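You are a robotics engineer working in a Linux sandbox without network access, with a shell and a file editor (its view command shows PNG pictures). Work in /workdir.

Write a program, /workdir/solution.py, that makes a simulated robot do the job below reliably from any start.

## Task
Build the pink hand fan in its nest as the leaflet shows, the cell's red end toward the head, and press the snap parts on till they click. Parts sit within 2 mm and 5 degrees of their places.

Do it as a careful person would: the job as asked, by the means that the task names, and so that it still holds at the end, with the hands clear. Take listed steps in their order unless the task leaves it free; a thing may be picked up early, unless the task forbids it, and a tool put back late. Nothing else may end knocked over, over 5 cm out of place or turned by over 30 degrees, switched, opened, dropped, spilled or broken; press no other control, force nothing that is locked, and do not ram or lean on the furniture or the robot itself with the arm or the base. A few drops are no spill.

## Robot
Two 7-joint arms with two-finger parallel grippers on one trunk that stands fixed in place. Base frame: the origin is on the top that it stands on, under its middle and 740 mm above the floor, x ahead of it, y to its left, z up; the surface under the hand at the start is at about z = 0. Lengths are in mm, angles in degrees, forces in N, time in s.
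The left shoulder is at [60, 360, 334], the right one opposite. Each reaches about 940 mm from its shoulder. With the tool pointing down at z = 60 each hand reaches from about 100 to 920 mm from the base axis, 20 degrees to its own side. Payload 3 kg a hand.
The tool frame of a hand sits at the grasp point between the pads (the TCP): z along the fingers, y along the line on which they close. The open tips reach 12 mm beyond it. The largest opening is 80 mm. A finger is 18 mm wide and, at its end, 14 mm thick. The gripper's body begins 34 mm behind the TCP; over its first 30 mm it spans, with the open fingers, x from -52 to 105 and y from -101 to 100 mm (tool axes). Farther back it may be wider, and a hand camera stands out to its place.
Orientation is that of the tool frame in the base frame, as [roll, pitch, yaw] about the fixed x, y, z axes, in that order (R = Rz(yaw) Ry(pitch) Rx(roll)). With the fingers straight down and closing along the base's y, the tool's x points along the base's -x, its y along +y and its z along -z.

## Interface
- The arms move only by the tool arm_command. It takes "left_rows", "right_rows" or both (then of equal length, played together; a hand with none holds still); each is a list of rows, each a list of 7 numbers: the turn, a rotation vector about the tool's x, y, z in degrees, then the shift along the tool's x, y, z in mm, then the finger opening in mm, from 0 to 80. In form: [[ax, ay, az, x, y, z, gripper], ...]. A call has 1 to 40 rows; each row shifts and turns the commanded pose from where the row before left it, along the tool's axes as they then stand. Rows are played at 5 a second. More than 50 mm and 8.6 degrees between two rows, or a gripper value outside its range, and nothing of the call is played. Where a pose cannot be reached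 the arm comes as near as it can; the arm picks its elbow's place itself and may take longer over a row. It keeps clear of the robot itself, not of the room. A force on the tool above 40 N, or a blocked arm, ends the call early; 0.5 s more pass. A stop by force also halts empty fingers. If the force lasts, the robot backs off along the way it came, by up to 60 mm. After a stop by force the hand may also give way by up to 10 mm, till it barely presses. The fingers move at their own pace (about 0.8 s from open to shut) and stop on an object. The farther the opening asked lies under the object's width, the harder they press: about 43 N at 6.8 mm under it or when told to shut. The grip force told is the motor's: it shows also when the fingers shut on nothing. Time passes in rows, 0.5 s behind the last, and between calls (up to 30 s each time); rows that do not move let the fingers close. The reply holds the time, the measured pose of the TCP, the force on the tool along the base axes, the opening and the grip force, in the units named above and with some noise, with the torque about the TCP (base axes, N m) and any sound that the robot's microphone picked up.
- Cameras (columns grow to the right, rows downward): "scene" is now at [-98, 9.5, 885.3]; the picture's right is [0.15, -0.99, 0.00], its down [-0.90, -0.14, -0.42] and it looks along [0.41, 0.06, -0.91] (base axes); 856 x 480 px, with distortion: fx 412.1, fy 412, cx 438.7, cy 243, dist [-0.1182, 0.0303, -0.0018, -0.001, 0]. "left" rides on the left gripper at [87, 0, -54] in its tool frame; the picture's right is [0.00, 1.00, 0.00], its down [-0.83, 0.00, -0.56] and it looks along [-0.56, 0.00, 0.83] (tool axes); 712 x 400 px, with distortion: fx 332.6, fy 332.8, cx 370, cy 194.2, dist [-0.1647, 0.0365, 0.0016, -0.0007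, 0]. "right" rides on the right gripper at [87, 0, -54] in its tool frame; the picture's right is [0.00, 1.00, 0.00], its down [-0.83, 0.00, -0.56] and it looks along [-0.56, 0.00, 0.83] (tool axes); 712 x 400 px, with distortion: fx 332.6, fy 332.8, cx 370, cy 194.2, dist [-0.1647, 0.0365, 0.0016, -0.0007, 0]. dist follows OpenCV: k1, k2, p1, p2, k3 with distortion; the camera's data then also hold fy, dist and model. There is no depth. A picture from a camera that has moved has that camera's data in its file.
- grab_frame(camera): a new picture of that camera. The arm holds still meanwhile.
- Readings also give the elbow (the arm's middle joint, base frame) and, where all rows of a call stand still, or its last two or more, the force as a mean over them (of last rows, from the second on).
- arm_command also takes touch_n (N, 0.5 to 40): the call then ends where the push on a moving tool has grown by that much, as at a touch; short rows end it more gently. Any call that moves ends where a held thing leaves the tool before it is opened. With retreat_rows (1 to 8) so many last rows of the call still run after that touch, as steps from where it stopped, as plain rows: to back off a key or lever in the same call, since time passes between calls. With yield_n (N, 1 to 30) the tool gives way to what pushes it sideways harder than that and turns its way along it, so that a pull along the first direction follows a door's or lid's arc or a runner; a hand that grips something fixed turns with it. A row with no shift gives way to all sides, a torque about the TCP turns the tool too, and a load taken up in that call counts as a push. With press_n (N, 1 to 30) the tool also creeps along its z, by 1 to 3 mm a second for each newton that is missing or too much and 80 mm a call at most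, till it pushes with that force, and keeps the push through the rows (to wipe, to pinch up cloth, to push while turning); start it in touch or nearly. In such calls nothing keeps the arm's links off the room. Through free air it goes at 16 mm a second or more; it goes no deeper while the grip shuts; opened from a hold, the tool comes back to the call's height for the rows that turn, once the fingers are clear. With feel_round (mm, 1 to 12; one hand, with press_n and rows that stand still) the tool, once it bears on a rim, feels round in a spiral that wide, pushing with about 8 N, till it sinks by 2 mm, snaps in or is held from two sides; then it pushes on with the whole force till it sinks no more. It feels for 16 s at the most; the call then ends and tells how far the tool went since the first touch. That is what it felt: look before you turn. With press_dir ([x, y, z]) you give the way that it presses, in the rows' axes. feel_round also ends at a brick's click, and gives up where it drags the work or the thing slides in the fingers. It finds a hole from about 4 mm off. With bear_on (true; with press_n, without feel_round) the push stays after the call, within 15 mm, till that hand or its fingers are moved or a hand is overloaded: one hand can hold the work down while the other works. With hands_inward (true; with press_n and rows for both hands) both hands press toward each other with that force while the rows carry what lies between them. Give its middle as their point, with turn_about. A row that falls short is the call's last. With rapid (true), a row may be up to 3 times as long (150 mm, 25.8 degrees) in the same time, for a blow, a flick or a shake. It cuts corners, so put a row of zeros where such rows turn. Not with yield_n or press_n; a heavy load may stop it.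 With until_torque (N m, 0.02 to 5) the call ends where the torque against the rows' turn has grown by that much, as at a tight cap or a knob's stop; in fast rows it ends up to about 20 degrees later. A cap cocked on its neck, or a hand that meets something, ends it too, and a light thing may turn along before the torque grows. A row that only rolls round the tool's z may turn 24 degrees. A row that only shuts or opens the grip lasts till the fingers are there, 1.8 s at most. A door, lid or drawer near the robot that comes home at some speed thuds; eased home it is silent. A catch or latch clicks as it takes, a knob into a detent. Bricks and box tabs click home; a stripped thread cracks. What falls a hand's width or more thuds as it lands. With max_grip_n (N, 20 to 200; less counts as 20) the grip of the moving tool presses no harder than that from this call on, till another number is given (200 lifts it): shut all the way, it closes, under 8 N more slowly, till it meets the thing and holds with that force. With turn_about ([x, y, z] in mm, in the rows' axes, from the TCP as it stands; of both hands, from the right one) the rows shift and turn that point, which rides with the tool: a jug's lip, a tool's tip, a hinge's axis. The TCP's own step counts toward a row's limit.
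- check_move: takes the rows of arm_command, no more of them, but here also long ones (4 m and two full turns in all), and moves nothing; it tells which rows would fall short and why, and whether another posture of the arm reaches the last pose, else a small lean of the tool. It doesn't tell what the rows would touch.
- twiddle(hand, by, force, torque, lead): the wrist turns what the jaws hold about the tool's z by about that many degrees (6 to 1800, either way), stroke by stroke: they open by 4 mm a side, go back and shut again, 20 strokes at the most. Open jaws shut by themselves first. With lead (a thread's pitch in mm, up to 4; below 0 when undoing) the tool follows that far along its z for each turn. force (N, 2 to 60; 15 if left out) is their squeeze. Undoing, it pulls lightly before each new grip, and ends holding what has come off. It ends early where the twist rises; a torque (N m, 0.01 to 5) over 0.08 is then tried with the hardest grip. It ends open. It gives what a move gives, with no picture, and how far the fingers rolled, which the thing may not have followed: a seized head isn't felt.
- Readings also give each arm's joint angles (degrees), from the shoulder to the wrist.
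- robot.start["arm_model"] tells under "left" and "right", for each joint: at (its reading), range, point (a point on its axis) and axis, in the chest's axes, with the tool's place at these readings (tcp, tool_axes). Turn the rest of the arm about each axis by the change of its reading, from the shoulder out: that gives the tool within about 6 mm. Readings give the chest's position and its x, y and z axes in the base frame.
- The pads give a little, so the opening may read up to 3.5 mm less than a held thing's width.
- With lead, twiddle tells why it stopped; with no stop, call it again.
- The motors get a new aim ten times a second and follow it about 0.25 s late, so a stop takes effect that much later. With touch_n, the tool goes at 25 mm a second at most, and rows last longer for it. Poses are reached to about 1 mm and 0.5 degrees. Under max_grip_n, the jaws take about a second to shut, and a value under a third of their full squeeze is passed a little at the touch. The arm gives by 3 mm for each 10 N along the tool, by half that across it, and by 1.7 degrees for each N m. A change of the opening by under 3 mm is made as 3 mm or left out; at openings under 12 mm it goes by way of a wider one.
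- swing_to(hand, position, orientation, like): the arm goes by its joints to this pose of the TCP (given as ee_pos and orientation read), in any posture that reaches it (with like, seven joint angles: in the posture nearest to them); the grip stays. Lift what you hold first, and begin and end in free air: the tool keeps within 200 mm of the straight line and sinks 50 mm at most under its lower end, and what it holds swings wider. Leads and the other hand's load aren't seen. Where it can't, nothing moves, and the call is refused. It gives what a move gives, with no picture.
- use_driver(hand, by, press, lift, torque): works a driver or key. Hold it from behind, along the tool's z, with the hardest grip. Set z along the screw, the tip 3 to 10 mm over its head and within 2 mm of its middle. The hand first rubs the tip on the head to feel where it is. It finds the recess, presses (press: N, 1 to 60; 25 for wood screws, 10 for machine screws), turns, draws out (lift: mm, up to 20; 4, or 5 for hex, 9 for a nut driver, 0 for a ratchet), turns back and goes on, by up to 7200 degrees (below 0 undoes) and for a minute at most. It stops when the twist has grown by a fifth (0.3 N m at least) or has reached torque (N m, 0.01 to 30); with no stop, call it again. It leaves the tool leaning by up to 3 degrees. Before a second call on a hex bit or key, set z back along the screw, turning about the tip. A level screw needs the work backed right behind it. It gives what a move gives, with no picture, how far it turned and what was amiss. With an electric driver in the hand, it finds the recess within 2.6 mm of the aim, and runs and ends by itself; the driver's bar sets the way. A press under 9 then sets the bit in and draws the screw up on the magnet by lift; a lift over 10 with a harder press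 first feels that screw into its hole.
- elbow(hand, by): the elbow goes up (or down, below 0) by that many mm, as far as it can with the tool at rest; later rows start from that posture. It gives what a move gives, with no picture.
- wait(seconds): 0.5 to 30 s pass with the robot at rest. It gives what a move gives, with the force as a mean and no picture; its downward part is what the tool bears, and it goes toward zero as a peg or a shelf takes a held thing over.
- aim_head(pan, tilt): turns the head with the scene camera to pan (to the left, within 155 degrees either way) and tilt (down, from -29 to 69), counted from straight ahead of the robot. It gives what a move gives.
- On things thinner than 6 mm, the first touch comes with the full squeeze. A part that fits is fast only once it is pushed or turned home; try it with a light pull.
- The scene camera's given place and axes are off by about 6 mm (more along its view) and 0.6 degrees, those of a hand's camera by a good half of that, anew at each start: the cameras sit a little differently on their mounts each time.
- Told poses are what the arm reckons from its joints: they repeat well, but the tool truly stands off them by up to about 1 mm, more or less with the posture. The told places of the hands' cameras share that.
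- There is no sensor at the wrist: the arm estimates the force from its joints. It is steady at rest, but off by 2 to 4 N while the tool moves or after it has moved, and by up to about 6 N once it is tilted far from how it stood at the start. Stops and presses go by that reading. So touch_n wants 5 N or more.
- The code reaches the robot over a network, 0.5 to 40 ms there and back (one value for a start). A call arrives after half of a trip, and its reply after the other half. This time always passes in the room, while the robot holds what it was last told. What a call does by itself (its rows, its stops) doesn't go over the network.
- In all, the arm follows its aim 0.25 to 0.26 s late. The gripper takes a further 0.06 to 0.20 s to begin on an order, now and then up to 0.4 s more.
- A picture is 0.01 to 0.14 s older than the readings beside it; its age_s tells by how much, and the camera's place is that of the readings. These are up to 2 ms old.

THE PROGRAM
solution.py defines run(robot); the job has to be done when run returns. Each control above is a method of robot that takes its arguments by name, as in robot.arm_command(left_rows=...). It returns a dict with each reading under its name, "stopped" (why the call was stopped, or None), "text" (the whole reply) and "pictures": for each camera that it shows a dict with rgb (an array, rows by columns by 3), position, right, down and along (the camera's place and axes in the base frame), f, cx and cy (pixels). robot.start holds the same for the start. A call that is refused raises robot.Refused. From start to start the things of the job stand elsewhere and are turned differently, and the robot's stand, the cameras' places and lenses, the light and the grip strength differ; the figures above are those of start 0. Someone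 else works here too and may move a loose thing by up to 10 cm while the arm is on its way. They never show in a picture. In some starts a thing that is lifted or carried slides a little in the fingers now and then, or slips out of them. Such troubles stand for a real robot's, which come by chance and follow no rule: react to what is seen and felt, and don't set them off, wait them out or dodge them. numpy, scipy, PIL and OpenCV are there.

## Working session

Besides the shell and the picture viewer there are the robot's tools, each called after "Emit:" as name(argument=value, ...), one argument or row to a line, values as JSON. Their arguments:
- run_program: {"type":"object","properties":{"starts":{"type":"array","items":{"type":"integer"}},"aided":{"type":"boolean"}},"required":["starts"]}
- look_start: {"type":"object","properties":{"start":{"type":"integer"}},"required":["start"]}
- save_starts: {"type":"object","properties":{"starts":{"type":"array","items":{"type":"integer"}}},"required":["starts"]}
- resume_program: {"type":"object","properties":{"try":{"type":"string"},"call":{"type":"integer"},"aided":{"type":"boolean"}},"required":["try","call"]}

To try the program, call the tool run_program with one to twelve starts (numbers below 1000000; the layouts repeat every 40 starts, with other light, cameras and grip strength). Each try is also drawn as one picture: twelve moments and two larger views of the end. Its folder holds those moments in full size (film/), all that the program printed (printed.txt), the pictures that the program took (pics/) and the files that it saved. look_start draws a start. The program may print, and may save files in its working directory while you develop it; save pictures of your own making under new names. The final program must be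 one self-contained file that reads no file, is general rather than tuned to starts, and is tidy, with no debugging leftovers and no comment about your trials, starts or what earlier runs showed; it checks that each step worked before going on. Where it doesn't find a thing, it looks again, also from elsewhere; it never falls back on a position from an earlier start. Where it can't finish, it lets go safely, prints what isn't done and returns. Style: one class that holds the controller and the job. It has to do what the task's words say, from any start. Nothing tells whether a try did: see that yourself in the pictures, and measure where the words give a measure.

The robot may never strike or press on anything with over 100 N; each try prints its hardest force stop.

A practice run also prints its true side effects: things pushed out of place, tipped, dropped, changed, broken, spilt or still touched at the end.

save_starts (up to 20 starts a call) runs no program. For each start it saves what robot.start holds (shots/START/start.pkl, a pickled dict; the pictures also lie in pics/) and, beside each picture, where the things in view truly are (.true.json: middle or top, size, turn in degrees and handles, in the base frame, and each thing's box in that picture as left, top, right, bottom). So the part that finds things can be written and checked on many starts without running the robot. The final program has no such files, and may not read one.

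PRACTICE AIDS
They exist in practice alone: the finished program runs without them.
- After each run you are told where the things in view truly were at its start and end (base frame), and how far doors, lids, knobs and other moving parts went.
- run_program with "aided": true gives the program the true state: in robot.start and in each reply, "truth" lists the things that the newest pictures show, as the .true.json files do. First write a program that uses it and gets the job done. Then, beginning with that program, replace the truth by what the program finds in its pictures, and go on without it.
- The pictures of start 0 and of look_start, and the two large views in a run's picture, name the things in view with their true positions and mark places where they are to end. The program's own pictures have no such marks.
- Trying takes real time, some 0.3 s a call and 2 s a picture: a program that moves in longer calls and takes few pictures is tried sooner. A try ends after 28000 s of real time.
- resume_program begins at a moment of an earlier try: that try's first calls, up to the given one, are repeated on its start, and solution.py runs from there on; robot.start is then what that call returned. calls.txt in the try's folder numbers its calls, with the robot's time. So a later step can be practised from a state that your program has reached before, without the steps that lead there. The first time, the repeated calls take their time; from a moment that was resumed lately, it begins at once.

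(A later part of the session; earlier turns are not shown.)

```bash
cd /workdir && cat dev/src/50_maps.py dev/src/60_class.py
```

```text
# ---------------------------------------------------------------- maps of the table

CELL = 2.0                              # side of a map cell
MAP_CORNER = np.array([-160.0, -800.0])
MAP_SHAPE = (500, 940)                  # cells along x and along y
CLUTTER = 70.0                          # how tall anything is taken to be that is neither bare mat nor a known thing
# Colours under light in which the nest's plate is 200, 200, 200.
PALETTE = {"mat": [(30, 92, 94), (18, 55, 56)], "green": [(36, 85, 48)], "pink": [(205, 155, 183), (140, 96, 118)],
           "yellow": [(220, 190, 60)], "gold": [(225, 188, 110)], "brass": [(135, 120, 90)], "white": [(205, 208, 218)],
           "grey": [(118, 124, 136)], "black": [(52, 60, 65), (24, 27, 29)], "blue": [(55, 95, 190)], "red": [(200, 55, 55)]}


def map_cells(points):
    cells = np.clip(((points[..., :2] - MAP_CORNER) / CELL).round().astype(int), 0, np.array(MAP_SHAPE) - 1)
    return cells[..., 0], cells[..., 1]


def map_points(height):
    cells = np.indices(MAP_SHAPE).transpose(1, 2, 0)
    return np.dstack([MAP_CORNER + CELL * cells, np.full(MAP_SHAPE, height)])


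def fill(canvas, corners, value):
    """Paints the convex hull of some corners, given as columns and rows."""
    hull = cv2.convexHull((np.asarray(corners) * 16).round().astype(np.int32))
    cv2.fillConvexPoly(canvas, hull, value, cv2.LINE_8, 4)


def top_view(view, points):
    """The colours that a view shows at some points, and which of them it sees."""
    free = np.ones(view.rgb.shape[:2], np.uint8)
    for body in view.covers:
        fill(free, project(view, body.corners), 0)
    points = placed(inv(view.pose), points)
    seen = in_sight(view, points, 1)
    pixels = project(view, np.where(seen[..., None], points, (0, 0, 1))).astype(np.float32)
    return cv2.remap(view.rgb, pixels, None, cv2.INTER_LINEAR), seen & (cv2.remap(free, pixels, None, 0) > 0)


def is_mat(colours):
    red, green, blue = np.moveaxis(colours, -1, 0)
    return (red < 0.68 * green) & (blue > 0.66 * green) & (blue < 1.2 * green)


def colour_shares(colours):
    """For each colour of the palette, how well each pixel goes with it."""
    def features(rgb):
        red, green, blue = np.moveaxis(np.log(np.asarray(rgb, np.float32) + 10), -1, 0)
        return np.stack([red - green, blue - green, 0.35 * green], -1)

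    pixels = features(colours)
    likes = [sum(np.exp(-((pixels - shade) ** 2).sum(-1) / 0.03) for shade in features(shades)) + 1e-12
             for shades in PALETTE.values()]
    return dict(zip(PALETTE, likes / np.sum(likes, 0)))


def stencils(look, pose, camera, half):
    """Masks, by colour, of a thing as a camera sees it against the table, and a mask of its surroundings."""
    labels, names = np.zeros((4 * half + 2, 4 * half + 2), np.uint8), [None]
    for colours, corners in look:
        points = placed(pose, corners)
        points = camera + (points - camera) * ((camera[2] - pose[2, 3]) / (camera[2] - points[:, 2:]))
        names += [colours] * (colours not in names)
        fill(labels, (points - pose[:3, 3])[:, 1::-1] * 2 / CELL + 2 * half + 0.5, names.index(colours))
    away = cv2.distanceTransform((labels == 0).astype(np.uint8), cv2.DIST_L2, 3) * CELL / 2
    masks = [(name, labels == i) for i, name in enumerate(names) if name] + [(None, (away > 3) & (away < 10))]
    return [(name, cv2.resize(mask.astype(np.float32), None, fx=0.5, fy=0.5, interpolation=cv2.INTER_AREA))
            for name, mask in masks if mask.any()]


def match(view, look, near, radius, yaws, count=1):
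    """The best scores and poses for a thing's colours within a square round a point."""
    reach = max(norm(corners[:, :2], axis=1).max() + 1.5 * corners[:, 2].max() for _, corners in look)
    half, span = int((1.15 * reach + 12) / CELL), int(radius / CELL)
    offsets = CELL * (np.indices((2 * (span + half) + 1,) * 2).transpose(1, 2, 0) - span - half)
    colours, seen = top_view(view, near + np.dstack([offsets, 0 * offsets[..., 0]]))
    shares = colour_shares(colours)
    maps = {name: sum(shares[colour] for colour in name.split()) for name, _ in look if name}
    main = next(iter(maps))
    other = (0.4 if {"grey", "black"} & set(main.split()) else 0.85) * (1 - maps[main])
    maps[None] = np.maximum(shares["mat"] + 0.7 * shares["green"], other)
    maps = {name: np.where(seen, values, 0.25).astype(np.float32) for name, values in maps.items()}
    scores = []
    for yaw in yaws:
        masks = stencils(look, shift(*near, yaw), view.pose[:3, 3], half)
        agree = [cv2.matchTemplate(maps[name], mask / mask.sum(), cv2.TM_CCORR) for name, mask in masks]
        weights = [mask.sum() ** 0.3 for _, mask in masks[:-1]]
        scores.append(np.exp(np.average(np.log(np.maximum(agree[:-1], 0.02)), 0, weights)) * agree[-1])
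    best, found = np.max(scores, 0), []
    for _ in range(count):
        row, column = np.unravel_index(best.argmax(), best.shape)
        yaw = yaws[np.argmax([score[row, column] for score in scores])]
        found.append((best[row, column], shift(*near + CELL * np.array([row - span, column - span, 0]), yaw)))
        cv2.circle(best, (int(column), int(row)), int(max(20, 0.6 * reach) / CELL), 0, -1)
    return found


def spot(view, name, near, radius, count=3):
    """Likely places of a thing in a view, best first, each as a score and a pose."""
    period, step = TURNS.get(name, (1, 1))
    found = []
    for _, pose in match(view, LOOKS[name], np.asarray(near, float), radius, np.arange(0, period, step), count):
        yaws = yaw_of(pose) + (step * np.arange(-2, 3) / 3 if period > 1 else np.zeros(1))
        found += match(view, LOOKS[name], pose[:3, 3], 16, yaws)
    return sorted(found, key=lambda item: -item[0])


def silhouette(view, bodies, margin):
    """The map cells that some bodies hide from a view, with a margin round them."""
    hidden, camera = np.zeros(MAP_SHAPE, np.uint8), view.pose[:3, 3]
    for body in bodies:
        shadow = camera + (body.corners - camera) * (camera[2] / np.maximum(camera[2] - body.corners[:, 2:], 20))
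        fill(hidden, (np.r_[shadow, body.corners][:, :2] - MAP_CORNER)[:, ::-1] / CELL, 1)
    return cv2.dilate(hidden, cv2.getStructuringElement(cv2.MORPH_ELLIPSE, (2 * int(margin / CELL) + 1,) * 2)) > 0



# ---------------------------------------------------------------- the controller and the job

class FanBuilder:
    """Drives the two arms and builds the fan."""

    def __init__(self, robot):
        self.robot = robot
        self.state = dict(robot.start)
        self.opening = {side: 80.0 for side in SIDES}
        self.mount = {camera: np.eye(4) for camera in ("scene", *SIDES)}
        self.gains = {camera: np.ones(3) for camera in self.mount}
        self.nest = None            # pose of the nest
        self.nest_for = {}          # pose of the nest as each arm with a calibrated camera reckons it
        self.fan = shift(z=PLATE)   # pose of the back shell in the nest
        self.room = ROBOT_BODY      # bodies that stay where they are
        self.leaflet = None
        self.flat = np.zeros(MAP_SHAPE, bool)
        self.clutter = None         # distance from each map cell to anything that is not known to be flat
        self.places = {}            # pose of each part that lies loose
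        self.misled = []            # names and places that did not stand a closer look
        self.built = []             # names of the parts that sit in the fan
        self.barred = []            # sides and tool poses of grips that did not work
        self.clicked = False
        self.held = None            # side, name and pose in the tool of the part in a hand

    # ------------------------------------------------------------ readings and short moves

    def call(self, control, **arguments):
        reply = getattr(self.robot, control)(**arguments)
        self.state.update(reply)
        self.clicked |= any(word in str(reply.get("heard")) for word in ("snap", "click"))
        return reply

    def tool(self, side):
        rotation = Rotation.from_euler("xyz", self.state[side + "_orientation"], degrees=True)
        return pose_of(self.state[side + "_ee_pos"], rotation.as_matrix())

    def joints(self, side):
        return np.array(self.state[side + "_joint angles"], float)

    def force(self, side):
        return np.array(self.state[side + "_force"], float)

    def rows_to(self, side, goal, step):
        """Rows that lead straight from the measured pose to a goal, step mm at a time."""
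        way = inv(self.tool(side)) @ goal
        rotation = turn_vector(way)
        count = int(np.clip(np.ceil(max(norm(way[:3, 3]) / step, norm(rotation) / 6)), 1, 38))
        return [[*(rotation / count).tolist(), *(way[:3, 3] @ nudge(np.r_[0, 0, 0, rotation * i / count])[:3, :3]
                                                 / count).tolist(), self.opening[side]] for i in range(count)]

    def glide(self, side, goal, step=20.0, **options):
        return self.call("arm_command", **{side + "_rows": self.rows_to(side, goal, step)}, **options)

    def can_glide(self, side, goal):
        return "fall short" not in self.robot.check_move(**{side + "_rows": self.rows_to(side, goal, 20.0)})["text"]

    def set_fingers(self, side, opening):
        self.opening[side] = float(opening)
        return self.call("arm_command", **{side + "_rows": [[0, 0, 0, 0, 0, 0, self.opening[side]]]})

    # ------------------------------------------------------------ long moves

    def tool_balls(self, side):
        """The hand, its fingers and what it holds, as balls in the tool frame."""
        if not self.held or self.held.side != side:
            return np.r_[HAND_BALLS, finger_balls(self.opening[side])]
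        corners = np.concatenate([body.corners[::3] for body in posed(self.held.pose, MODELS[self.held.name])])
        fingers = finger_balls(self.state[side + "_grip_width"])
        return np.r_[HAND_BALLS, fingers, np.c_[corners, np.ones(len(corners))]]

    def obstacles(self, without=None):
        return self.room + self.known_bodies(without)

    def known_bodies(self, without=None):
        """The nest, the fan as far as it is built, and the loose things."""
        bodies = posed(self.nest, self.station()) if self.nest is not None else []
        return bodies + [body for name, pose in self.places.items() if name != without
                         for body in posed(pose, MODELS[name])]

    def station(self):
        """The nest and what is built in it, in the nest's frame."""
        return NEST + [body for name in self.built for body in posed(self.fan @ PARTS[name].seat, MODELS[name])]

    def gaps(self, centres, radii, bodies):
        """The gap from each ball to the bodies and to what stands, unknown, on the table."""
        gap = clearance(centres, radii, bodies)
        if self.clutter is not None:
            row, column = map_cells(centres)
            gap = np.minimum(gap, np.hypot(self.clutter[row, column], np.maximum(centres[..., 2] - CLUTTER, 0)) - radii)
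        return gap

    def posture_for(self, side, poses, bodies, in_tool):
        """The easiest clear posture for the first pose from which rows reach the others, and its cost."""
        found = postures(side, poses[0], 3)
        cost = strain(found) + 0.15 * np.abs(found - self.joints(side)).sum(1)
        for pose in poses[1:]:
            others = postures(side, pose, 3)
            if not len(found) or not len(others):
                return None, np.inf
            apart = cdist(found, others)
            cost += np.where(apart.min(1) < 35, 0.5 * strain(others[apart.argmin(1)]), np.inf)
        order = np.argsort(cost)[:40]
        clear = self.gaps(*arm_balls(side, found[order], in_tool), bodies).min(1, initial=40) > 8
        order = order[clear & np.isfinite(cost[order])]
        return (found[order[0]], cost[order[0]]) if len(order) else (None, np.inf)

    def swing_is_clear(self, side, start, goal, bodies, in_tool):
        """Whether the joints can go evenly from one posture to another without the arm meeting anything."""
        share = np.linspace(0, 1, 5 + int(np.abs(goal - start).max() / 2.5))[:, None]
        path = start + share * (goal - start)
        tcp, axes = link_frames(side, path)[7]
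        if norm(tcp - tcp[0] - share * (tcp[-1] - tcp[0]), axis=1).max() > 170:
            return False
        if tcp[:, 2].min() < min(tcp[0, 2], tcp[-1, 2]) - 35 or (self.held and axes[:, 2, 2].max() > -0.65):
            return False
        centres, radii = arm_balls(side, path, in_tool)
        gap = np.minimum(self.gaps(centres, radii, bodies), centres[..., 2] - radii).min(1)
        near_ends = np.minimum(gap[0] + 0.1 * norm(tcp - tcp[0], axis=1), gap[-1] + 0.1 * norm(tcp - tcp[-1], axis=1))
        return (gap > np.minimum(18, near_ends - 3)).all()

    def route(self, side, goal, refused):
        """The quickest row of clear swings to a posture, or None."""
        start, bodies, in_tool = self.joints(side), self.obstacles(), self.tool_balls(side)
        stations = way_stations(side, start, goal)
        stations = stations[self.gaps(*arm_balls(side, stations, in_tool), bodies).min(1) > 18]
        nodes = np.r_[[start, goal], stations]
        cost = 40 + cdist(nodes, nodes)
        if self.held:
            cost += 0.5 * link_frames(side, nodes)[7][0][:, 2]
        for first, second in refused:
            cost[np.ix_(norm(nodes - first, axis=1) < 8, norm(nodes - second, axis=1) < 8)] = np.inf
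        checked = set()
        for _ in range(800):
            before = dijkstra(cost, indices=0, return_predecessors=True)[1]
            if before[1] < 0:
                break
            path = [1]
            while path[0]:
                path.insert(0, before[path[0]])
            for leg in zip(path, path[1:]):
                if leg not in checked and not self.swing_is_clear(side, *nodes[list(leg)], bodies, in_tool):
                    cost[leg] = np.inf
                    break
                checked.add(leg)
            else:
                return nodes[path[1:]]
        return None

    def travel(self, side, goal):
        """Takes an arm to a posture and tells whether it got there."""
        refused = []
        for _ in range(6):
            path = self.route(side, goal, refused)
            if path is None:
                return False
            for station in path:
                pose = tool_at(side, station)
                angles = Rotation.from_matrix(pose[:3, :3]).as_euler("xyz", degrees=True)
                try:
                    reply = self.call("swing_to", hand=side, position=pose[:3, 3].tolist(),
                                      orientation=angles.tolist(), like=station.tolist())
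                except self.robot.Refused:
                    refused.append((self.joints(side), station))
                    break
                if reply["stopped"]:
                    return False
            else:
                return True
        return False

    def park(self, side):
        """Folds an arm up, out of the other's way and out of the scene camera's view."""
        return np.abs(self.joints(side) - PARKED).max() < 12 or self.travel(side, PARKED)

    def take_turn(self, side):
        """Parks the other arm."""
        if not self.park(SIDES[1 - SIDES.index(side)]):
            raise RuntimeError("an arm finds no way to its parking place")
        return True

    # ------------------------------------------------------------ pictures

    def snap(self, camera):
        """Takes a picture and returns it as a view."""
        if camera in SIDES:
            self.call("wait", seconds=0.5)
        return self.view_of(camera, self.call("grab_frame", camera=camera)["pictures"][camera])

    def view_of(self, camera, picture):
        """A picture in even colours, with its camera's pose and lens and with the bodies that cover part of it."""
        axes = Rotation.from_matrix(np.transpose([picture["right"], picture["down"], picture["along"]])).as_matrix()
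        rgb = (picture["rgb"] * self.gains[camera]).astype(np.float32)
        mat = rgb[::4, ::4][is_mat(rgb[::4, ::4])]
        if len(mat) > 500:
            rgb *= np.float32(PALETTE["mat"][0][1] / np.median(mat[:, 1]))
        view = SimpleNamespace(camera=camera, pose=pose_of(picture["position"], axes) @ self.mount[camera], rgb=rgb,
                               focal=np.array([picture["f"], picture["fy"]]), dist=picture["dist"],
                               centre=np.array([picture["cx"], picture["cy"]]), covers=[])
        if camera in SIDES:
            view.covers = posed(inv(view.pose) @ self.tool(camera), finger_bodies(self.state[camera + "_grip_width"]))
        return view
```

```bash
cd /workdir && cat dev/src/70_calib.py dev/hooks.py dev/tools.py dev/lib.py dev/build.py dev/truth.py dev/t_spot.py
```

```text
class FanBuilder(FanBuilder):  #JOIN
    def view_from(self, side, point, distance, yaws):
        """Aims a hand's camera at a point from the easiest of some directions and returns its view, or None."""
        bodies, in_tool, options = self.obstacles(), self.tool_balls(side), []
        for yaw in yaws:
            posture, cost = self.posture_for(side, [shift(*point, yaw) @ DOWN @ shift(*-(EYE + distance * GAZE))],
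                                             bodies, in_tool)
            options.append((posture, cost - 30 * (yaw == yaws[0])))
        for posture, _ in sorted(options, key=lambda option: option[1])[:3]:
            if posture is not None and self.take_turn(side) and self.travel(side, posture):
                return self.snap(side)
        return None

    def find_nest(self, view, near, radius):
        """The pose of the nest in a view, or None. Its plate sets the camera's white balance."""
        fits = [fit_pose([view], self.station(), pose @ flip, [5, 5, 5, 0.1, 0.1, 3], (8, 5, 3, 2.5))
                for _, pose in spot(view, "nest", near, radius, 2)
                for flip in (np.eye(4), shift(-120, yaw=180))]
        fit = max(fits, key=lambda fit: fit.count)
        if fit.share < 0.4 or fit.count < 100:
            return None
        spots = np.array([[(x, y, PLATE) for x in range(-170, 50, 6) for y in (-60, -52, -44, -36, 36, 60)]])
        colours, seen = top_view(view, placed(fit.pose, spots))
        plate = np.median(colours[seen], 0)
        self.gains[view.camera] = self.gains[view.camera] * plate[1] / plate
        return fit.pose

    def find_room(self, view):
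        """Places the leaflet, and a wall at the mat's far edge and at its left one."""
        yaws = yaw_of(self.nest) + np.arange(-9, 10, 3)
        self.leaflet = match(view, LOOKS["leaflet"], placed(self.nest, (140, 0, 0)), 100, yaws)[0][1]
        colours, seen = top_view(view, map_points(0))
        mat = cv2.erode((is_mat(colours) & seen).astype(np.uint8), np.ones((9, 9))) > 0
        far, left = placed(inv(self.nest), map_points(0)[mat]).max(0)[:2]
        walls = [prism(oblong(far, 2000, -2000, 2000), 0, 1500), prism(oblong(-2000, 2000, left, 2000), 0, 1500)]
        self.room = ROBOT_BODY + posed(self.nest, walls) + posed(self.leaflet, [solid(tent(5))])

    def get_bearings(self):
        """Finds the nest and the room with the scene camera, which looks round if it must."""
        view, (pan, tilt) = self.view_of("scene", self.robot.start["pictures"]["scene"]), (0, 60)
        for aside in (0, 25, -25, 50, -50, None):
            pose = self.find_nest(view, (380, 150, 0), 420)
            if pose is not None:
                self.nest = shift(*pose[:2, 3], 0, yaw_of(pose))
                self.find_room(view)
                return self.carve(view)
            if aside is not None:
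                for side in SIDES:
                    self.glide(side, shift(-30, 0, 50) @ self.tool(side))
                self.call("aim_head", pan=pan + aside, tilt=tilt)
                view = self.snap("scene")
        raise RuntimeError("the nest was not found")

    def calibrate(self, side):
        """Finds how a hand's camera sits on its mount from views of the nest from several sides."""
        nest, views = self.nest, []
        for x, distance, yaws in ((-55, 250, (0, 30, -30)), (10, 165, (-90, -60, -30)), (-130, 165, (-90, -60, -120)),
                                  (-130, 165, (90, 60, 120)), (10, 165, (90, 60, 30)), (-90, 180, (180, 150, -150))):
            view = self.view_from(side, placed(nest, (x, 0, PLATE)), distance, yaws)
            if view and not views:
                seen = self.find_nest(view, nest[:3, 3], 50)
                nest = nest if seen is None else shift(*seen[:2, 3], 0, yaw_of(nest))
            views += [view] if view else []
        if len(views) < 3:
            return
        cameras = [inv(view.pose) @ nest for view in views]

        def poses_for(numbers):
            return [inv(nudge(numbers[:6])) @ camera @ nudge(numbers[6:12]) @ shift(*offset)
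                    for camera, offset in zip(cameras, numbers[12:].reshape(-1, 3))]

        spread = np.r_[5, 5, 5, 0.5, 0.5, 0.5, 8, 8, 0.02, 0.01, 0.01, 2, np.full(3 * len(views), 0.06)]
        numbers, share, _ = fit_edges(views, NEST, poses_for, spread, (24, 16, 10, 6, 4, 3, 2.5, 2.5))
        if share > 0.5:
            self.mount[side] = self.mount[side] @ nudge(numbers[:6])
            self.nest = self.nest_for[side] = nest @ nudge(numbers[6:12])

    # ------------------------------------------------------------ finding the parts

    def carve(self, view):
        """Adds what a view shows of bare mat and known things to the map of where nothing unknown stands."""
        points = map_points(0)
        colours, seen = top_view(view, points)
        if view.camera in SIDES:
            seen &= norm(points - view.pose[:3, 3], axis=-1) < 3 * view.pose[2, 3]
        self.flat |= seen & (is_mat(colours) | silhouette(view, self.known_bodies(), 12))
        unknown = cv2.morphologyEx((~self.flat).astype(np.uint8), cv2.MORPH_OPEN, np.ones((5, 5)))
        self.clutter = CELL * cv2.distanceTransform(1 - unknown, cv2.DIST_L2, 5)

    def note_parts(self, view, names, near, radius):
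        """Enters the things that a view shows by their colours."""
        view = SimpleNamespace(**vars(view))
        leaflet = posed(inv(view.pose) @ self.leaflet, [solid(tent(8))])
        view.covers = view.covers + leaflet * bool((leaflet[0].corners[:, 2] > 0.5 * norm(leaflet[0].corners, axis=1)).all())
        for name in names:
            taken = [] if name in PARTS and PARTS[name].rides else self.known_bodies()
            centre = np.concatenate([body.corners for body in MODELS[name]]).mean(0) * (1, 1, 0) + (0, 0, 2)
            options = [(score * 0.6 ** sum(other == name and norm(place - pose[:3, 3]) < 25 for other, place in self.misled),
                        pose) for score, pose in spot(view, name, near, radius)
                       if clearance(placed(pose, centre)[None], 0.0, taken + self.room)[0] > 0]
            score, pose = max(options, key=lambda option: option[0], default=(0, None))
            if score > (PARTS[name].least if name in PARTS else 0.6):
                self.places[name] = pose

    def survey(self):
        """Looks over the table with both arms parked, and starts a new list and map of what lies on it."""
        for side in SIDES:
            self.park(side)
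        view = self.snap("scene")
        seen = self.find_nest(view, self.nest[:3, 3], 50)
        if seen is not None and self.nest_for:
            self.mount["scene"] = self.mount["scene"] @ inv(view.pose) @ self.nest @ inv(seen) @ view.pose
        view = self.view_of("scene", self.state["pictures"]["scene"])
        self.find_room(view)
        self.places, self.flat = {}, np.zeros(MAP_SHAPE, bool)
        wanted = ["back shell", "front guard", "rotor", "badge", "handle shell", "cell rest", "clamp ring", "motor",
                  "push button", "cell", "switch board"]
        self.note_parts(view, [name for name in wanted if name not in self.built], placed(self.nest, (-110, 0, 0)), 520)
        self.carve(view)

    def search(self, name):
        """Looks for a part that is not on the list: with the scene camera, then from above with the hands."""
        self.survey()
        spots = [placed(self.nest, (x, y, 0)) for x in (-330, -130, 60) for y in (-400, -150, 150, 400)]
        while name not in self.places and spots:
            hidden = map_points(0)[~self.flat][::20]
            point = spots.pop(int(np.argmax([(norm(hidden - point, axis=1) < 130).sum() for point in spots])))
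            for side in sorted(self.nest_for, key=lambda side: abs(norm((point - SHOULDER[side])[:2]) - 450)):
                view = self.view_from(side, point, 300, range(0, 360, 45))
                if view:
                    missing = [other for other in PARTS if other not in self.places and other not in self.built]
                    self.note_parts(view, missing, point, 260)
                    self.carve(view)
                    break
        if name not in self.places and any(other == name for other, _ in self.misled):
            self.misled = [entry for entry in self.misled if entry[0] != name]
            self.survey()
        return name in self.places

    def fit_part(self, view, name, guess):
        """Fits a part's edges from a rough pose: flat on the mat or, where that suits them better, raised or leaning."""
        model, yaw = MODELS[name], 6 if name in TURNS else 0.01
        flips = (0, 180) if name == "handle shell" else (0,)
        flat = max((fit_pose([view], model, shift(*guess[:2, 3], 0, yaw_of(guess) + flip), [5, 5, 0.02, 0.01, 0.01, yaw])
                    for flip in flips), key=lambda fit: fit.count)
        if name not in PARTS or (flat.share > 0.7 and not PARTS[name].rides):
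            return flat
        toward = (view.pose[:3, 3] - guess[:3, 3]) / view.pose[2, 3]
        leans = [np.eye(4), turn(1, 18), turn(1, -18)] + [turn(0, 18), turn(0, -18)] * (name != "cell")
        spread = [5, 5, 5, 0.01 if name == "cell" else 10, 10, yaw]
        free = max((fit_pose([view], model, shift(*toward * rise) @ start @ lean, spread, (12, 8, 5, 3, 2.5, 2.5))
                    for start in (flat.pose, guess) for rise in (0, 10) for lean in leans), key=lambda fit: fit.count)
        askew = free.pose[2, 3] > 3 or tilt_of(free.pose) > 6
        return free if askew and free.count > 1.1 * flat.count else flat

    def examine(self, view, name):
        """Measures a part, and the things round it, in a hand's view. A part that isn't there leaves the list."""
        believed = self.places.pop(name)
        for other, pose in self.places.items():
            if tilt_of(pose) < 1 and in_sight(view, placed(inv(view.pose), pose[:3, 3]), 20):
                fit = fit_pose([view], MODELS[other], pose, [4, 4, 0.02, 0.01, 0.01, 3 if other in TURNS else 0.01])
                if fit.share > 0.6 and fit.count > 25:
                    self.places[other] = fit.pose
        for score, guess in spot(view, name, believed[:3, 3] * (1, 1, 0), 130, 2):
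            fit = self.fit_part(view, name, guess) if score > 0.6 * PARTS[name].least else None
            if fit and fit.share > 0.5 and fit.count > 20:
                self.places[name] = fit.pose
                break
        else:
            self.misled.append((name, believed[:3, 3]))
        self.carve(view)
        return name in self.places

import pickle,time,traceback
np.set_printoptions(suppress=True,linewidth=200,precision=2)
def six(T): return np.r_[T[:3,3],turn_vector(T)]
TN={'fan back shell':'back shell','small fan motor':'motor','motor clamp ring':'clamp ring','six-bladed rotor':'rotor','front guard':'front guard','guard badge':'badge','rechargeable cell':'cell','switch board':'switch board','handle shell':'handle shell','push button':'push button','hand fan leaflet':'leaflet','cell rest':'cell rest'}
import builtins
LOG=open('log.txt','w')
def print(*a,**k):
    builtins.print(*a,file=LOG,flush=True)
    if str(a[0]).startswith(('The fan','Stopped','real')): builtins.print(*a)
class Dev(FanBuilder):
    def __init__(s,robot):
        super().__init__(robot); s.shots=[]; s.truth={}; s.note(robot.start); s.tag=''; s.n=0; s.pressing=False; s.log=None
    def note(s,r):
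        for t in r.get('truth') or []: s.truth[TN.get(t['name'],t['name'])]=t
    def call(s,c,**a):
        try: r=super().call(c,**a)
        except s.robot.Refused as e:
            print('  REFUSED',c,a.get('hand'),np.round(a.get('position',0)),np.round(a.get('like',0)),str(e)[:60]); raise
        s.note(r); s.n+=1
        if c=='swing_to' and (r['stopped'] or np.abs(s.joints(a['hand'])-a['like']).max()>8): print('  swing',a['hand'],np.round(a['position']),np.round(a['like']),np.round(s.joints(a['hand'])-a['like']),r['stopped'])
        if s.pressing and c=='arm_command': side=[k for k in SIDES if k+'_rows' in a][0]; s.plog.append('%.1f/%.0f'%((s.tool(side)-s.goal)[2,3],s.force(side)[2]))
        if r.get('heard') and not s.pressing: print('  HEARD',r['heard'],s.n)
        if r.get('stopped') and 'as much as was asked' not in r['stopped']: print('  STOP',s.n,c,r['stopped'][:200])
        if 'feel_round' in a: print('  FEEL',r['text'][:300].replace('\n','|'))
        return r
    def snap(s,cam):
        v=super().snap(cam); d=dict(vars(v)); d['rgb']=np.clip(v.rgb,0,255).astype('u1'); d['tag']=s.tag; d['mount']=s.mount[cam]
        if cam in SIDES: d['tool']=s.tool(cam); d['w']=s.state[cam+'_grip_width']
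        d.update(truth=dict(s.truth),nest=s.nest,fan=s.fan,built=list(s.built),places=dict(s.places),held=s.held and dict(vars(s.held)),time=s.state['time']); s.shots.append(d); return v
    def route(s,side,goal,refused):
        t=time.process_time(); p=super().route(side,goal,refused); t=time.process_time()-t
        if p is None or len(p)>2 or t>1: print('  route',side,np.round(tool_at(side,goal)[:3,3]),None if p is None else len(p),len(refused),round(t,1))
        return p
    def calibrate(s,side):
        s.tag='nest'; super().calibrate(side); print('calib',side,six(s.mount[side]),six(s.nest_for[side])[[0,1,5]] if side in s.nest_for else None,s.gains[side],s.state['time'])
    def survey(s):
        s.tag='scene'; super().survey(); print('survey',s.n,' '.join(f'{n.split()[-1]}({p[0,3]:.0f},{p[1,3]:.0f})' for n,p in s.places.items()))
    def search(s,n):
        print(' search',n); r=super().search(n); print(' search ->',r); return r
    def install(s,n): print('=====',n,s.n,s.state['time']); super().install(n)
    def hover_over(s,n,f):
        s.tag='hover '+n; return super().hover_over(n,f)
    def choose_grip(s,n,f):
        t=time.process_time(); g=super().choose_grip(n,f)
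        print(' grip',n,None if g is None else (g.side,round(g.cost),'direct' if g.direct else 'aside',g.opening,round(yaw_of(g.tool@DOWN)),round(tilt_of(g.tool@DOWN)),np.round(g.posture).astype(int).tolist()),round(time.process_time()-t,1)); return g
    def fit_part(s,v,n,g):
        f=super().fit_part(v,n,g); print(' fit',n,six(f.pose)[:3],round(yaw_of(f.pose)),'tilt',round(tilt_of(f.pose)),round(f.share,2),f.count); return f
    def take(s,n,g):
        r=super().take(n,g); print(' take',r,s.n,s.state[g.side+'_grip_width'],s.state[g.side+'_finger_force']); return r
    def fit_gripped(s,v):
        s.shots[-1]['tag']='gripped '+s.held.name; f=super().fit_gripped(v); print(' gripped',six(inv(f.was)@s.held.pose),round(f.share,2),f.count,s.rel()); return f
    def rel(s):
        t=s.truth.get(s.held.name)
        return t and ('TRUE',placed(inv(s.tool(s.held.side)),t['centre']).round(1).tolist(),t['tilt'],round(wrapped(t['yaw']+90-yaw_of(s.tool(s.held.side)@DOWN),180)))
    def glide(s,side,goal,step=20.0,**o):
        r=super().glide(side,goal,step,**o)
        if s.log is not None: s.log.append((s.tool(side)-goal)[:3,3].round(1).tolist())
        return r
    def fit_held(s,v):
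        f=super().fit_held(v); print(' held',f.six,round(f.share,2),f.count,s.rel()); return f
    def fit_station(s,v):
        p=super().fit_station(v); print(' station',six(inv(s.nest_for[v.camera])@p)[[0,1,2,5]]); return p
    def lower(s,side,goal,o):
        s.log=[]; h=super().lower(side,goal,o); s.goal=goal; print(' lower',round(h,1),s.log,s.force(side),s.n); s.log=None; return h
    def press(s,side,limit,lowest,rest):
        n=s.n; s.plog=[]; s.pressing=True; super().press(side,limit,lowest,rest); s.pressing=False; print(' press',s.clicked,' '.join(s.plog),(s.tool(side)-s.goal)[:2,3]); s.tag='placed '+s.tag.split(' ',1)[1]
    def insert(s):
        s.tag='over '+s.held.name; n=s.held.name; r=super().insert()
        t=s.truth.get(n); print(' insert',r,t and (t['centre'],t['foot_top_z'],t['yaw'],t['tilt'])); return r
    def put_aside(s):
        n=s.held.name; super().put_aside(); print(' aside',n,six(s.places[n])[[0,1,5]] if n in s.places else None)
def run(robot):
    x=Dev(robot); t=time.time()
    try: x.build()
    finally: pickle.dump(x.shots,open('shots.pkl','wb')); print('real',round(time.time()-t),'cpu',round(time.process_time()))
np.set_printoptions(suppress=True,linewidth=200,precision=2)
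def show(im,gain=1.0): return np.clip(im[...,::-1]*gain,0,255).astype('u1').copy()
def overlay(view,model,pose,size=400,reach=2.5,gain=1.0,pad=12):
    pc=inv(view.pose)@pose; point,pix,nrm,w=find_edges(view,model,pc,reach); q=project(view,placed(pc,point))
    if not len(q): return np.zeros((size,size,3),'u1')
    c=(q.max(0)+q.min(0))/2; r=(q.max(0)-q.min(0)).max()/2+pad; sc=size/(2*r)
    M=np.array([[-sc,0,size/2+sc*c[0]],[0,-sc,size/2+sc*c[1]]])
    im=cv2.warpAffine(show(view.rgb,gain),M,(size,size),flags=cv2.INTER_CUBIC)
    f=lambda u:tuple(int(round(v)) for v in M@[u[0],u[1],1])
    for a,b,k in zip(q,pix,w):
        if k>0: cv2.line(im,f(a),f(b),(0,0,255),1)
        cv2.circle(im,f(a),1,(255,255,0) if k>.3 else (255,0,255),-1)
    return im
def sheet(ims,n,path='/workdir/pics/a.png'):
    ims=list(ims)+[0*ims[0]]*(-len(ims)%n); cv2.imwrite(path,np.vstack([np.hstack(ims[i:i+n]) for i in range(0,len(ims),n)]))
def six(T): return np.r_[T[:3,3],turn_vector(T)]
def startview(s,cam='scene',gain=1.3):
    d=pickle.load(open(f'/workdir/shots/{s}/start.pkl','rb')); p=d['pictures'][cam]
    R=Rotation.from_matrix(np.array([p['right'],p['down'],p['along']]).T).as_matrix()
    v=SimpleNamespace(camera=cam,pose=pose_of(p['position'],R),rgb=p['rgb'].astype('f4')*gain,focal=np.array([p['f'],p['fy']]),centre=np.array([p['cx'],p['cy']]),dist=p['dist'],covers=[])
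    if cam!='scene': v.covers=posed(inv(v.pose)@pose_of(d[cam+'_ee_pos'],Rotation.from_euler('xyz',d[cam+'_orientation'],degrees=True).as_matrix()),finger_bodies(80))
    return v
def upright(im): return np.ascontiguousarray(im[::-1,::-1])
NM={'back shell':'back','motor':'motor','clamp ring':'ring','rotor':'rotor','front guard':'guard','badge':'badge','cell':'cell','switch board':'board','handle shell':'handle','push button':'button','cell rest':'rest'}
CX={'back shell':-60,'switch board':-4}
def load(run):
    S=pickle.load(open(glob.glob(f'/workdir/runs/{run}*/shots.pkl')[0],'rb'))
    return [SimpleNamespace(**{**s,'rgb':s['rgb'].astype('f4')}) for s in S]
import glob,pickle,json,sys,time
for _f in sorted(glob.glob('/workdir/dev/src/*.py')): exec(compile(open(_f).read(),_f,'exec'))
exec(open('/workdir/dev/tools.py').read())
from truth import *
import glob,sys,re
src=''.join(open(f).read() for f in sorted(glob.glob('/workdir/dev/src/*.py')))
src=re.sub(r'class FanBuilder\(FanBuilder\):  #JOIN\n','',src)
for extra in sys.argv[1:]: src+='\n\n'+open('/workdir/dev/'+extra).read()
open('/workdir/solution.py','w').write(src)
compile(src,'solution.py','exec'); print(len(src.splitlines()),'lines')
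import json,glob,pickle,numpy as np
SHORT={'fan back shell':'back','small fan motor':'motor','motor clamp ring':'ring','six-bladed rotor':'rotor','front guard':'guard','guard badge':'badge','rechargeable cell':'cell','switch board':'board','handle shell':'handle','push button':'button','hand fan leaflet':'leaflet','cell rest':'rest'}
def truth(s):
    T={}
    for f in glob.glob(f'/workdir/shots/{s}/pics/*.true.json'):
        for t in json.load(open(f))['things']:
            T[SHORT.get(t['name'],t['name']+str(t['centre']))]=t
    return T
import sys; sys.path.insert(0,'/workdir/dev')
from lib import *
N=pickle.load(open('dev/nests.pkl','rb')); R={}
for s in map(int,sys.argv[1:]):
    v=startview(s); n,plate=N[s]; v.rgb=(v.rgb*(200/plate)).astype('f4'); T=truth(s); t=time.time()
    L=T['leaflet']; c=placed(inv(v.pose)@shift(*L['centre'][:2],0,L['yaw']+90),[[x,y,z] for y in(-225,225) for x,z in((-90,0),(98,0),(0,280))]); v.covers=[SimpleNamespace(corners=c)]
    F={k:spot(v,k,placed(n,(-110,0,0)),480) for k in NM}
    cen=lambda k,p:placed(p,(CX.get(k,0),0,0))[:2]
    off=np.median([cen(k,F[k][0][1])-T[NM[k]]['centre'][:2] for k in NM if NM[k] in T],0); o=[]
    for k in NM:
        if NM[k] not in T: o.append(f'{NM[k]}?{F[k][0][0]:.2f}'); continue
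        e=[norm(cen(k,p)-T[NM[k]]['centre'][:2]-off) for _,p in F[k]]; i=0 if e[0]<10 else int(np.argmin(e)); per=TURNS.get(k,(0,))[0]
        dy=wrapped(yaw_of(F[k][i][1])-T[NM[k]]['yaw']-90,per) if per==360 else 0
        other=max([f[0] for f,d in zip(F[k],e) if d>40]+[0])
        o.append(f'{NM[k]}:{F[k][i][0]*100:.0f}/{other*100:.0f}'+('' if e[i]<10 and i==0 else f'!{i},{e[i]:.0f}')+('' if abs(dy)<15 else f'Y{dy:.0f}'))
    print(s,' '.join(o),round(time.time()-t))
```

```bash
cd /workdir && cat dev/src/80_job.py; nproc; free -g; ls runs
```

```text
class FanBuilder(FanBuilder):  #JOIN
    # ------------------------------------------------------------ taking and setting down

    def seat_plan(self, side, name, in_hand):
        """The easiest way for an arm to hold a part over its seat: cost, posture and the part's yaw there."""
        bodies, in_tool, options = self.obstacles(name), np.r_[HAND_BALLS, finger_balls(PARTS[name].width)], []
        for yaw in PARTS[name].turns:
            goal = self.nest @ self.fan @ PARTS[name].seat @ shift(yaw=yaw) @ inv(in_hand)
            posture, cost = self.posture_for(side, [shift(z=HOVER) @ goal, goal], bodies, in_tool)
            options.append((cost + 0.3 * abs(wrapped(yaw_of(goal @ DOWN) - yaw_of(self.nest))), posture, yaw))
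        return min(options, key=lambda option: option[0])

    def grips(self, name, plain):
        """Poses of the tool on a part, each with how odd it is. Only plain ones serve to fit the part."""
        pose, part = self.places[name], PARTS[name]
        yaws = range(0, 360, 15) if part.round else (0, 90, 180, 270) if name == "switch board" and not plain else (0, 180)
        leans = [(0, 0)] if plain else [(pitch, roll) for pitch in (0, 12, -12, 24, -24, 36) for roll in (0, 10, -10)]
        upright = shift(*pose[:3, 3], yaw_of(pose))
        for x in part.grips[:1] if plain else part.grips:
            for yaw in yaws[::1 if plain or not part.round else 2]:
                for pitch, roll in leans:
                    rise = max(0, 9 * np.sin(np.radians(abs(pitch))) - part.tips + 1.5)
                    point = placed(pose, (x, 0, part.tips + rise))
                    axes = (pose if plain else upright) @ shift(yaw=yaw) @ DOWN @ turn(1, pitch) @ turn(0, roll)
                    tool = pose_of(point, axes[:3, :3]) @ shift(z=-TIP)
                    yield tool, 3 * tilt_of(inv(pose) @ tool @ DOWN) + 2 * abs(roll) + abs(x - part.grips[0])

    def choose_grip(self, name, for_seat):
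        """The best clear and reachable way to take a part, or None."""
        pose, part, others = self.places[name], PARTS[name], self.obstacles(name)
        upright, onward = tilt_of(pose) < 3 and pose[2, 3] < 2, {}
        for plain in (True, False):
            clear = []
            for tool, odd in self.grips(name, plain):
                for slack in (16, 9):
                    hand = np.r_[HAND_BALLS, finger_balls(part.width + slack)]
                    path = np.array([placed(shift(z=rise) @ tool, hand[:, :3]) for rise in (0, 20)])
                    gap = self.gaps(path, hand[:, 3], others)
                    gap = np.minimum(gap, path[..., 2] - hand[:, 3] + 10 * (hand[:, 2] > -20))
                    gap = (gap - 3 * (hand[:, 2] < -20)).min()
                    if gap > 1:
                        clear.append((odd + 10 * max(0, 8 - gap) + 2 * (16 - slack), tool, slack, hand))
            options = []
            for cost, tool, slack, hand in sorted(clear, key=lambda option: option[0]):
                if options and cost + min(onward.values()) * for_seat > min(option.cost for option in options):
                    break
                for side in self.nest_for:
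                    if any(side == other and norm(tool - bad) < 6 and tilt_of(inv(bad) @ tool) < 5
                           and abs(yaw_of(inv(bad) @ tool)) < 10 for other, bad in self.barred):
                        continue
                    posture, effort = self.posture_for(side, [shift(z=HOVER) @ tool, tool], self.obstacles(), hand)
                    if posture is None:
                        continue
                    part_pose = pose
                    if part.round and name not in TURNS:
                        part_pose = pose @ shift(yaw=yaw_of(inv(pose) @ tool @ DOWN))
                    way = side, plain, part.round or (inv(tool) @ pose)[0, 0] > 0
                    if way not in onward:
                        direct = for_seat and plain and upright
                        onward[way] = min(400, self.seat_plan(side, name, inv(tool) @ part_pose)[0]) if direct else 400
                    stretch = max(0, norm((tool[:3, 3] - SHOULDER[side])[:2]) - 620)
                    options.append(SimpleNamespace(
                        side=side, tool=tool, part=part_pose, posture=posture, opening=part.width + slack,
                        direct=onward[way] < 400, cost=cost + effort + 0.5 * stretch + onward[way] * for_seat))
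            if options:
                return min(options, key=lambda option: option.cost)
        return None

    def look_down_on(self, name):
        """A view of a part from well above, with whichever hand gets there."""
        point = self.places[name][:3, 3]
        for distance in (200, 280):
            for side in sorted(self.nest_for, key=lambda side: abs(norm((point - SHOULDER[side])[:2]) - 450)):
                view = self.view_from(side, point, distance, range(0, 360, 45))
                if view:
                    return view
        return None

    def hover_over(self, name, for_seat):
        """Finds a part, measures it from close by and returns the grip over which a hand then stands, or None."""
        measured, blocked = False, 0
        for _ in range(12):
            if name not in self.places and not self.search(name):
                return None
            grip = self.choose_grip(name, for_seat)
            if grip is None:
                blocked += 1
                view = self.look_down_on(name) if blocked < 4 else None
                if view is None:
                    return None
            else:
                way = inv(self.tool(grip.side)) @ shift(z=HOVER) @ grip.tool
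                close = (norm(way[:3, 3]) < 15 and norm(turn_vector(way)) < 20
                         and np.abs(self.joints(grip.side) - grip.posture).max() < 30)
                self.set_fingers(grip.side, grip.opening)
                if measured and close and self.can_glide(grip.side, grip.tool):
                    return grip
                if (measured and close) or not (self.take_turn(grip.side) and self.travel(grip.side, grip.posture)):
                    self.barred.append((grip.side, grip.tool))
                    continue
                view = self.snap(grip.side)
            measured = self.examine(view, name)
        return None

    def holds(self):
        """Whether the fingers still stand at the held part's width. If not, the part counts as lost."""
        if self.held and abs(self.state[self.held.side + "_grip_width"] - PARTS[self.held.name].width + 1) > 4:
            self.held = None
        return self.held is not None

    def take(self, name, grip):
        """Goes down on a part, grips and lifts it, and tells whether it is in the hand."""
        side = grip.side
        self.glide(side, shift(z=35) @ grip.tool)
        for rise, step in ((6, 5), (0, 2)):
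            if self.glide(side, shift(z=rise) @ grip.tool, step, touch_n=8)["stopped"]:
                break
        if norm(self.tool(side)[:3, 3] - grip.tool[:3, 3]) < 3:
            self.set_fingers(side, 0)
            self.held = SimpleNamespace(side=side, name=name, pose=inv(self.tool(side)) @ grip.part)
            self.held.pose[1, 3] -= placed(self.held.pose, placed(inv(grip.part) @ grip.tool, (0, 0, TIP)))[1]
        if not self.holds():
            self.set_fingers(side, grip.opening)
            self.barred.append((side, grip.tool))
            self.glide(side, shift(z=HOVER) @ grip.tool)
            return False
        del self.places[name]
        if grip.direct:
            fit = self.fit_gripped(self.snap(side))
        self.glide(side, shift(z=HOVER) @ grip.tool, 12)
        return self.holds()

    def fit_gripped(self, view):
        """Measures a part that is gripped but still stands on the mat."""
        tool, name = self.tool(self.held.side), self.held.name
        fit = fit_pose([view], MODELS[name], tool @ self.held.pose, [2, 1, 0.02, 0.01, 0.01, 1 if name in TURNS else 0.01],
                       (10, 6, 4, 2.5))
        fit.was = self.held.pose
        if fit.share > 0.5:
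            self.held.pose = inv(tool) @ fit.pose
        return fit

    def fit_held(self, view):
        """Measures how the held part sits between the fingers and returns how far that is from what was thought."""
        side, name, before = self.held.side, self.held.name, self.held.pose
        tool = self.tool(side)
        cameras = [inv(view.pose) @ tool]
        spread = [1.5, 0.3, 1.5, 0.3, 2, 0.5 if name in TURNS else 0.01]
        grip = shift(z=TIP - 3)
        six, share, count = fit_edges([view], MODELS[name], lambda six: [cameras[0] @ grip @ nudge(six) @ inv(grip) @ before],
                                      spread, (10, 6, 4, 2.5))
        return SimpleNamespace(pose=grip @ nudge(six) @ inv(grip) @ before, six=six, share=share, count=count)

    def lower(self, side, goal, overshoot):
        """Lowers the hand toward a pose and a little beyond until it touches; returns how far above the pose it is."""
        for rise in (26, 20):
            self.glide(side, shift(z=rise) @ goal)
        for rise, step in ((12, 3), (-overshoot, 1.5)):
            if self.glide(side, shift(z=rise) @ goal, step, touch_n=7)["stopped"]:
                break
        return self.tool(side)[2, 3] - goal[2, 3]

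    def let_go(self, side, slack=9):
        """Opens the fingers a little and draws the hand up."""
        self.set_fingers(side, self.state[side + "_grip_width"] + slack)
        self.held = None
        self.glide(side, shift(z=HOVER) @ self.tool(side), 12)

    def put_aside(self):
        """Stands the held part on a free spot of the mat from which it is easily taken again."""
        side, name, bodies = self.held.side, self.held.name, self.obstacles()
        spots = placed(self.nest, [(x, y, 0) for x in range(-300, 100, 25) for y in range(-400, 401, 25)])
        reach = np.array([norm((spots - SHOULDER[arm])[:, :2], axis=1) for arm in self.nest_for])
        serves = [norm((placed(self.nest, (-60, 0, 0)) - SHOULDER[arm])[:2]) < 720 for arm in self.nest_for]
        awkward = np.maximum(np.abs(reach[serves] - 480) - 140, 0).min(0, initial=500)
        cost = 0.2 * norm(spots - self.tool(side)[:3, 3], axis=1) + 2 * awkward
        grip = shift(PARTS[name].grips[0])
        outline = np.concatenate([body.corners[::2] for body in posed(inv(grip), MODELS[name])])
        around = np.r_[np.c_[outline, np.full(len(outline), 14)], HAND_BALLS @ DOWN + (0, 0, PARTS[name].tips + TIP, 8),
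                       finger_balls(PARTS[name].width + 16) @ DOWN + (0, 0, PARTS[name].tips + TIP, 14)]
        roomy = self.gaps(spots + (0, 0, 5), 35.0, bodies) > 0
        options = []
        for i in np.flatnonzero(roomy)[np.argsort(cost[roomy])]:
            if len(options) > 12 and cost[i] > min(option[0] for option in options):
                break
            for yaw in yaw_of(self.nest) + np.arange(0, 360, 45):
                pose = shift(*spots[i], yaw)
                if self.gaps(placed(pose, around[:, :3]), around[:, 3], bodies).min() > 0:
                    goal = pose @ inv(grip) @ inv(self.held.pose)
                    posture, effort = self.posture_for(side, [shift(z=HOVER) @ goal, goal], bodies, self.tool_balls(side))
                    if posture is not None:
                        options.append((cost[i] + effort, posture, goal))
        for _, posture, goal in sorted(options, key=lambda option: option[0])[:8]:
            if self.travel(side, posture) and self.holds() and self.can_glide(side, goal):
                self.lower(side, goal, 8)
                if self.holds():
                    pose = self.tool(side) @ self.held.pose
                    self.places[name] = shift(*pose[:2, 3], 0, yaw_of(pose))
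                    self.let_go(side, 14)
            if not self.holds():
                return
        raise RuntimeError(f"there is no room to set the {name} down")

    # ------------------------------------------------------------ fitting the parts

    def fit_station(self, view):
        """The pose of the nest as a hand's view shows it."""
        hidden = [solid(body.corners) for body in self.station()[len(NEST):]]
        fit = fit_pose([view], NEST + hidden, self.nest_for[view.camera], [1, 1, 0.3, 0.02, 0.02, 0.2], (6, 4, 2.5))
        return fit.pose if fit.share > 0.6 and fit.count > 40 else self.nest_for[view.camera]

    def press(self, side, limit, lowest, rest):
        """Pushes down, harder by steps, until it clicks, the push reaches a limit or the tool sinks to a height."""
        for _ in range(16):
            self.call("arm_command", **{side + "_rows": [[0, 0, 0, 0, 0, 1.2, self.opening[side]]]})
            if self.clicked or self.force(side)[2] - rest > limit or self.tool(side)[2, 3] < lowest:
                break
        slack = max(0.0, self.force(side)[2] - rest) / 3.2
        self.call("arm_command", **{side + "_rows": [[0, 0, 0, 0, 0, -slack, self.opening[side]]]})

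    def insert(self):
        """Brings the held part to its seat and lets go of it there. Returns False where it still holds it."""
        side, name, part = self.held.side, self.held.name, PARTS[self.held.name]
        _, posture, yaw = self.seat_plan(side, name, self.held.pose)
        if posture is None or not self.travel(side, posture) or not self.holds():
            return False
        view = self.snap(side)
        fit = self.fit_held(view)
        view.covers = view.covers + posed(inv(view.pose) @ self.tool(side) @ self.held.pose, MODELS[name])
        goal = self.fit_station(view) @ self.fan @ part.seat @ shift(yaw=yaw) @ inv(self.held.pose)
        if not self.holds() or not self.can_glide(side, goal):
            return False
        self.clicked, rest = False, self.force(side)[2]
        height = self.lower(side, goal, 3)
        if height > part.snaps + 2 and self.holds():
            self.call("arm_command", **{side + "_rows": [[0] * 6 + [0]] * 3}, press_n=8, feel_round=4)
            height = self.tool(side)[2, 3] - goal[2, 3]
        if height > part.snaps + 2 or not self.holds():
            self.glide(side, shift(z=HOVER) @ goal, 10)
            return False
        self.press(side, 28 if part.snaps else 15, goal[2, 3] - 1.5, rest)
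        self.let_go(side)
        if part.thumb[0] and not self.clicked:
            top = shift(z=part.thumb[0] - part.tips) @ goal
            self.set_fingers(side, part.thumb[1])
            self.lower(side, top, 1)
            self.press(side, 32 if part.snaps else 20, top[2, 3] - 3, rest)
            self.glide(side, shift(z=HOVER) @ goal, 12)
            self.set_fingers(side, 50)
        self.built.append(name)
        self.snap(side)
        return True

    def clear_the_way(self):
        """Moves the parts aside that lie on the nest, or on or against other things."""
        for name in PARTS:
            on_nest = name in self.places and clearance(
                np.concatenate([body.corners for body in posed(self.places[name], MODELS[name])]) * (1, 1, 0),
                0.0, posed(self.nest, NEST[:1])).min() < -8
            for _ in range(4 * (on_nest or PARTS[name].rides)):
                grip = self.hover_over(name, False)
                if grip is None or (tilt_of(grip.part) < 3 and grip.part[2, 3] < 2):
                    break
                if self.take(name, grip):
                    self.put_aside()
                    if name in self.places:
                        break

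    def install(self, name):
        """Takes a part and fits it, over again where something goes amiss."""
        for _ in range(7):
            grip = self.hover_over(name, True)
            if grip is None:
                raise RuntimeError(f"the {name} was not found or can't be reached")
            if self.take(name, grip) and grip.direct and self.insert():
                return
            if self.holds():
                self.put_aside()
        raise RuntimeError(f"the {name} would not go into its place")

    def build(self):
        """Does the whole job, and says what is left where it can't."""
        try:
            self.get_bearings()
            for side in SIDES:
                self.calibrate(side)
            self.survey()
            self.clear_the_way()
            for name in PARTS:
                self.install(name)
            print("The fan is built.")
        except (RuntimeError, self.robot.Refused) as trouble:
            print(f"Stopped: {trouble}. Not fitted: {', '.join(name for name in PARTS if name not in self.built)}.")
        for side in SIDES:
            self.park(side)


def run(robot):
    FanBuilder(robot).build()
2
               total        used        free      shared  buff/cache   available
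Mem:               3           0           3           0           0           3
Swap:              0           0           0
003_start0
004_start0
005_start37
006_start37
007_start37
008_start38
009_start38
010_start38
011_start25
012_start38
013_start20
013_start22
013_start24
013_start25
014_start27
```

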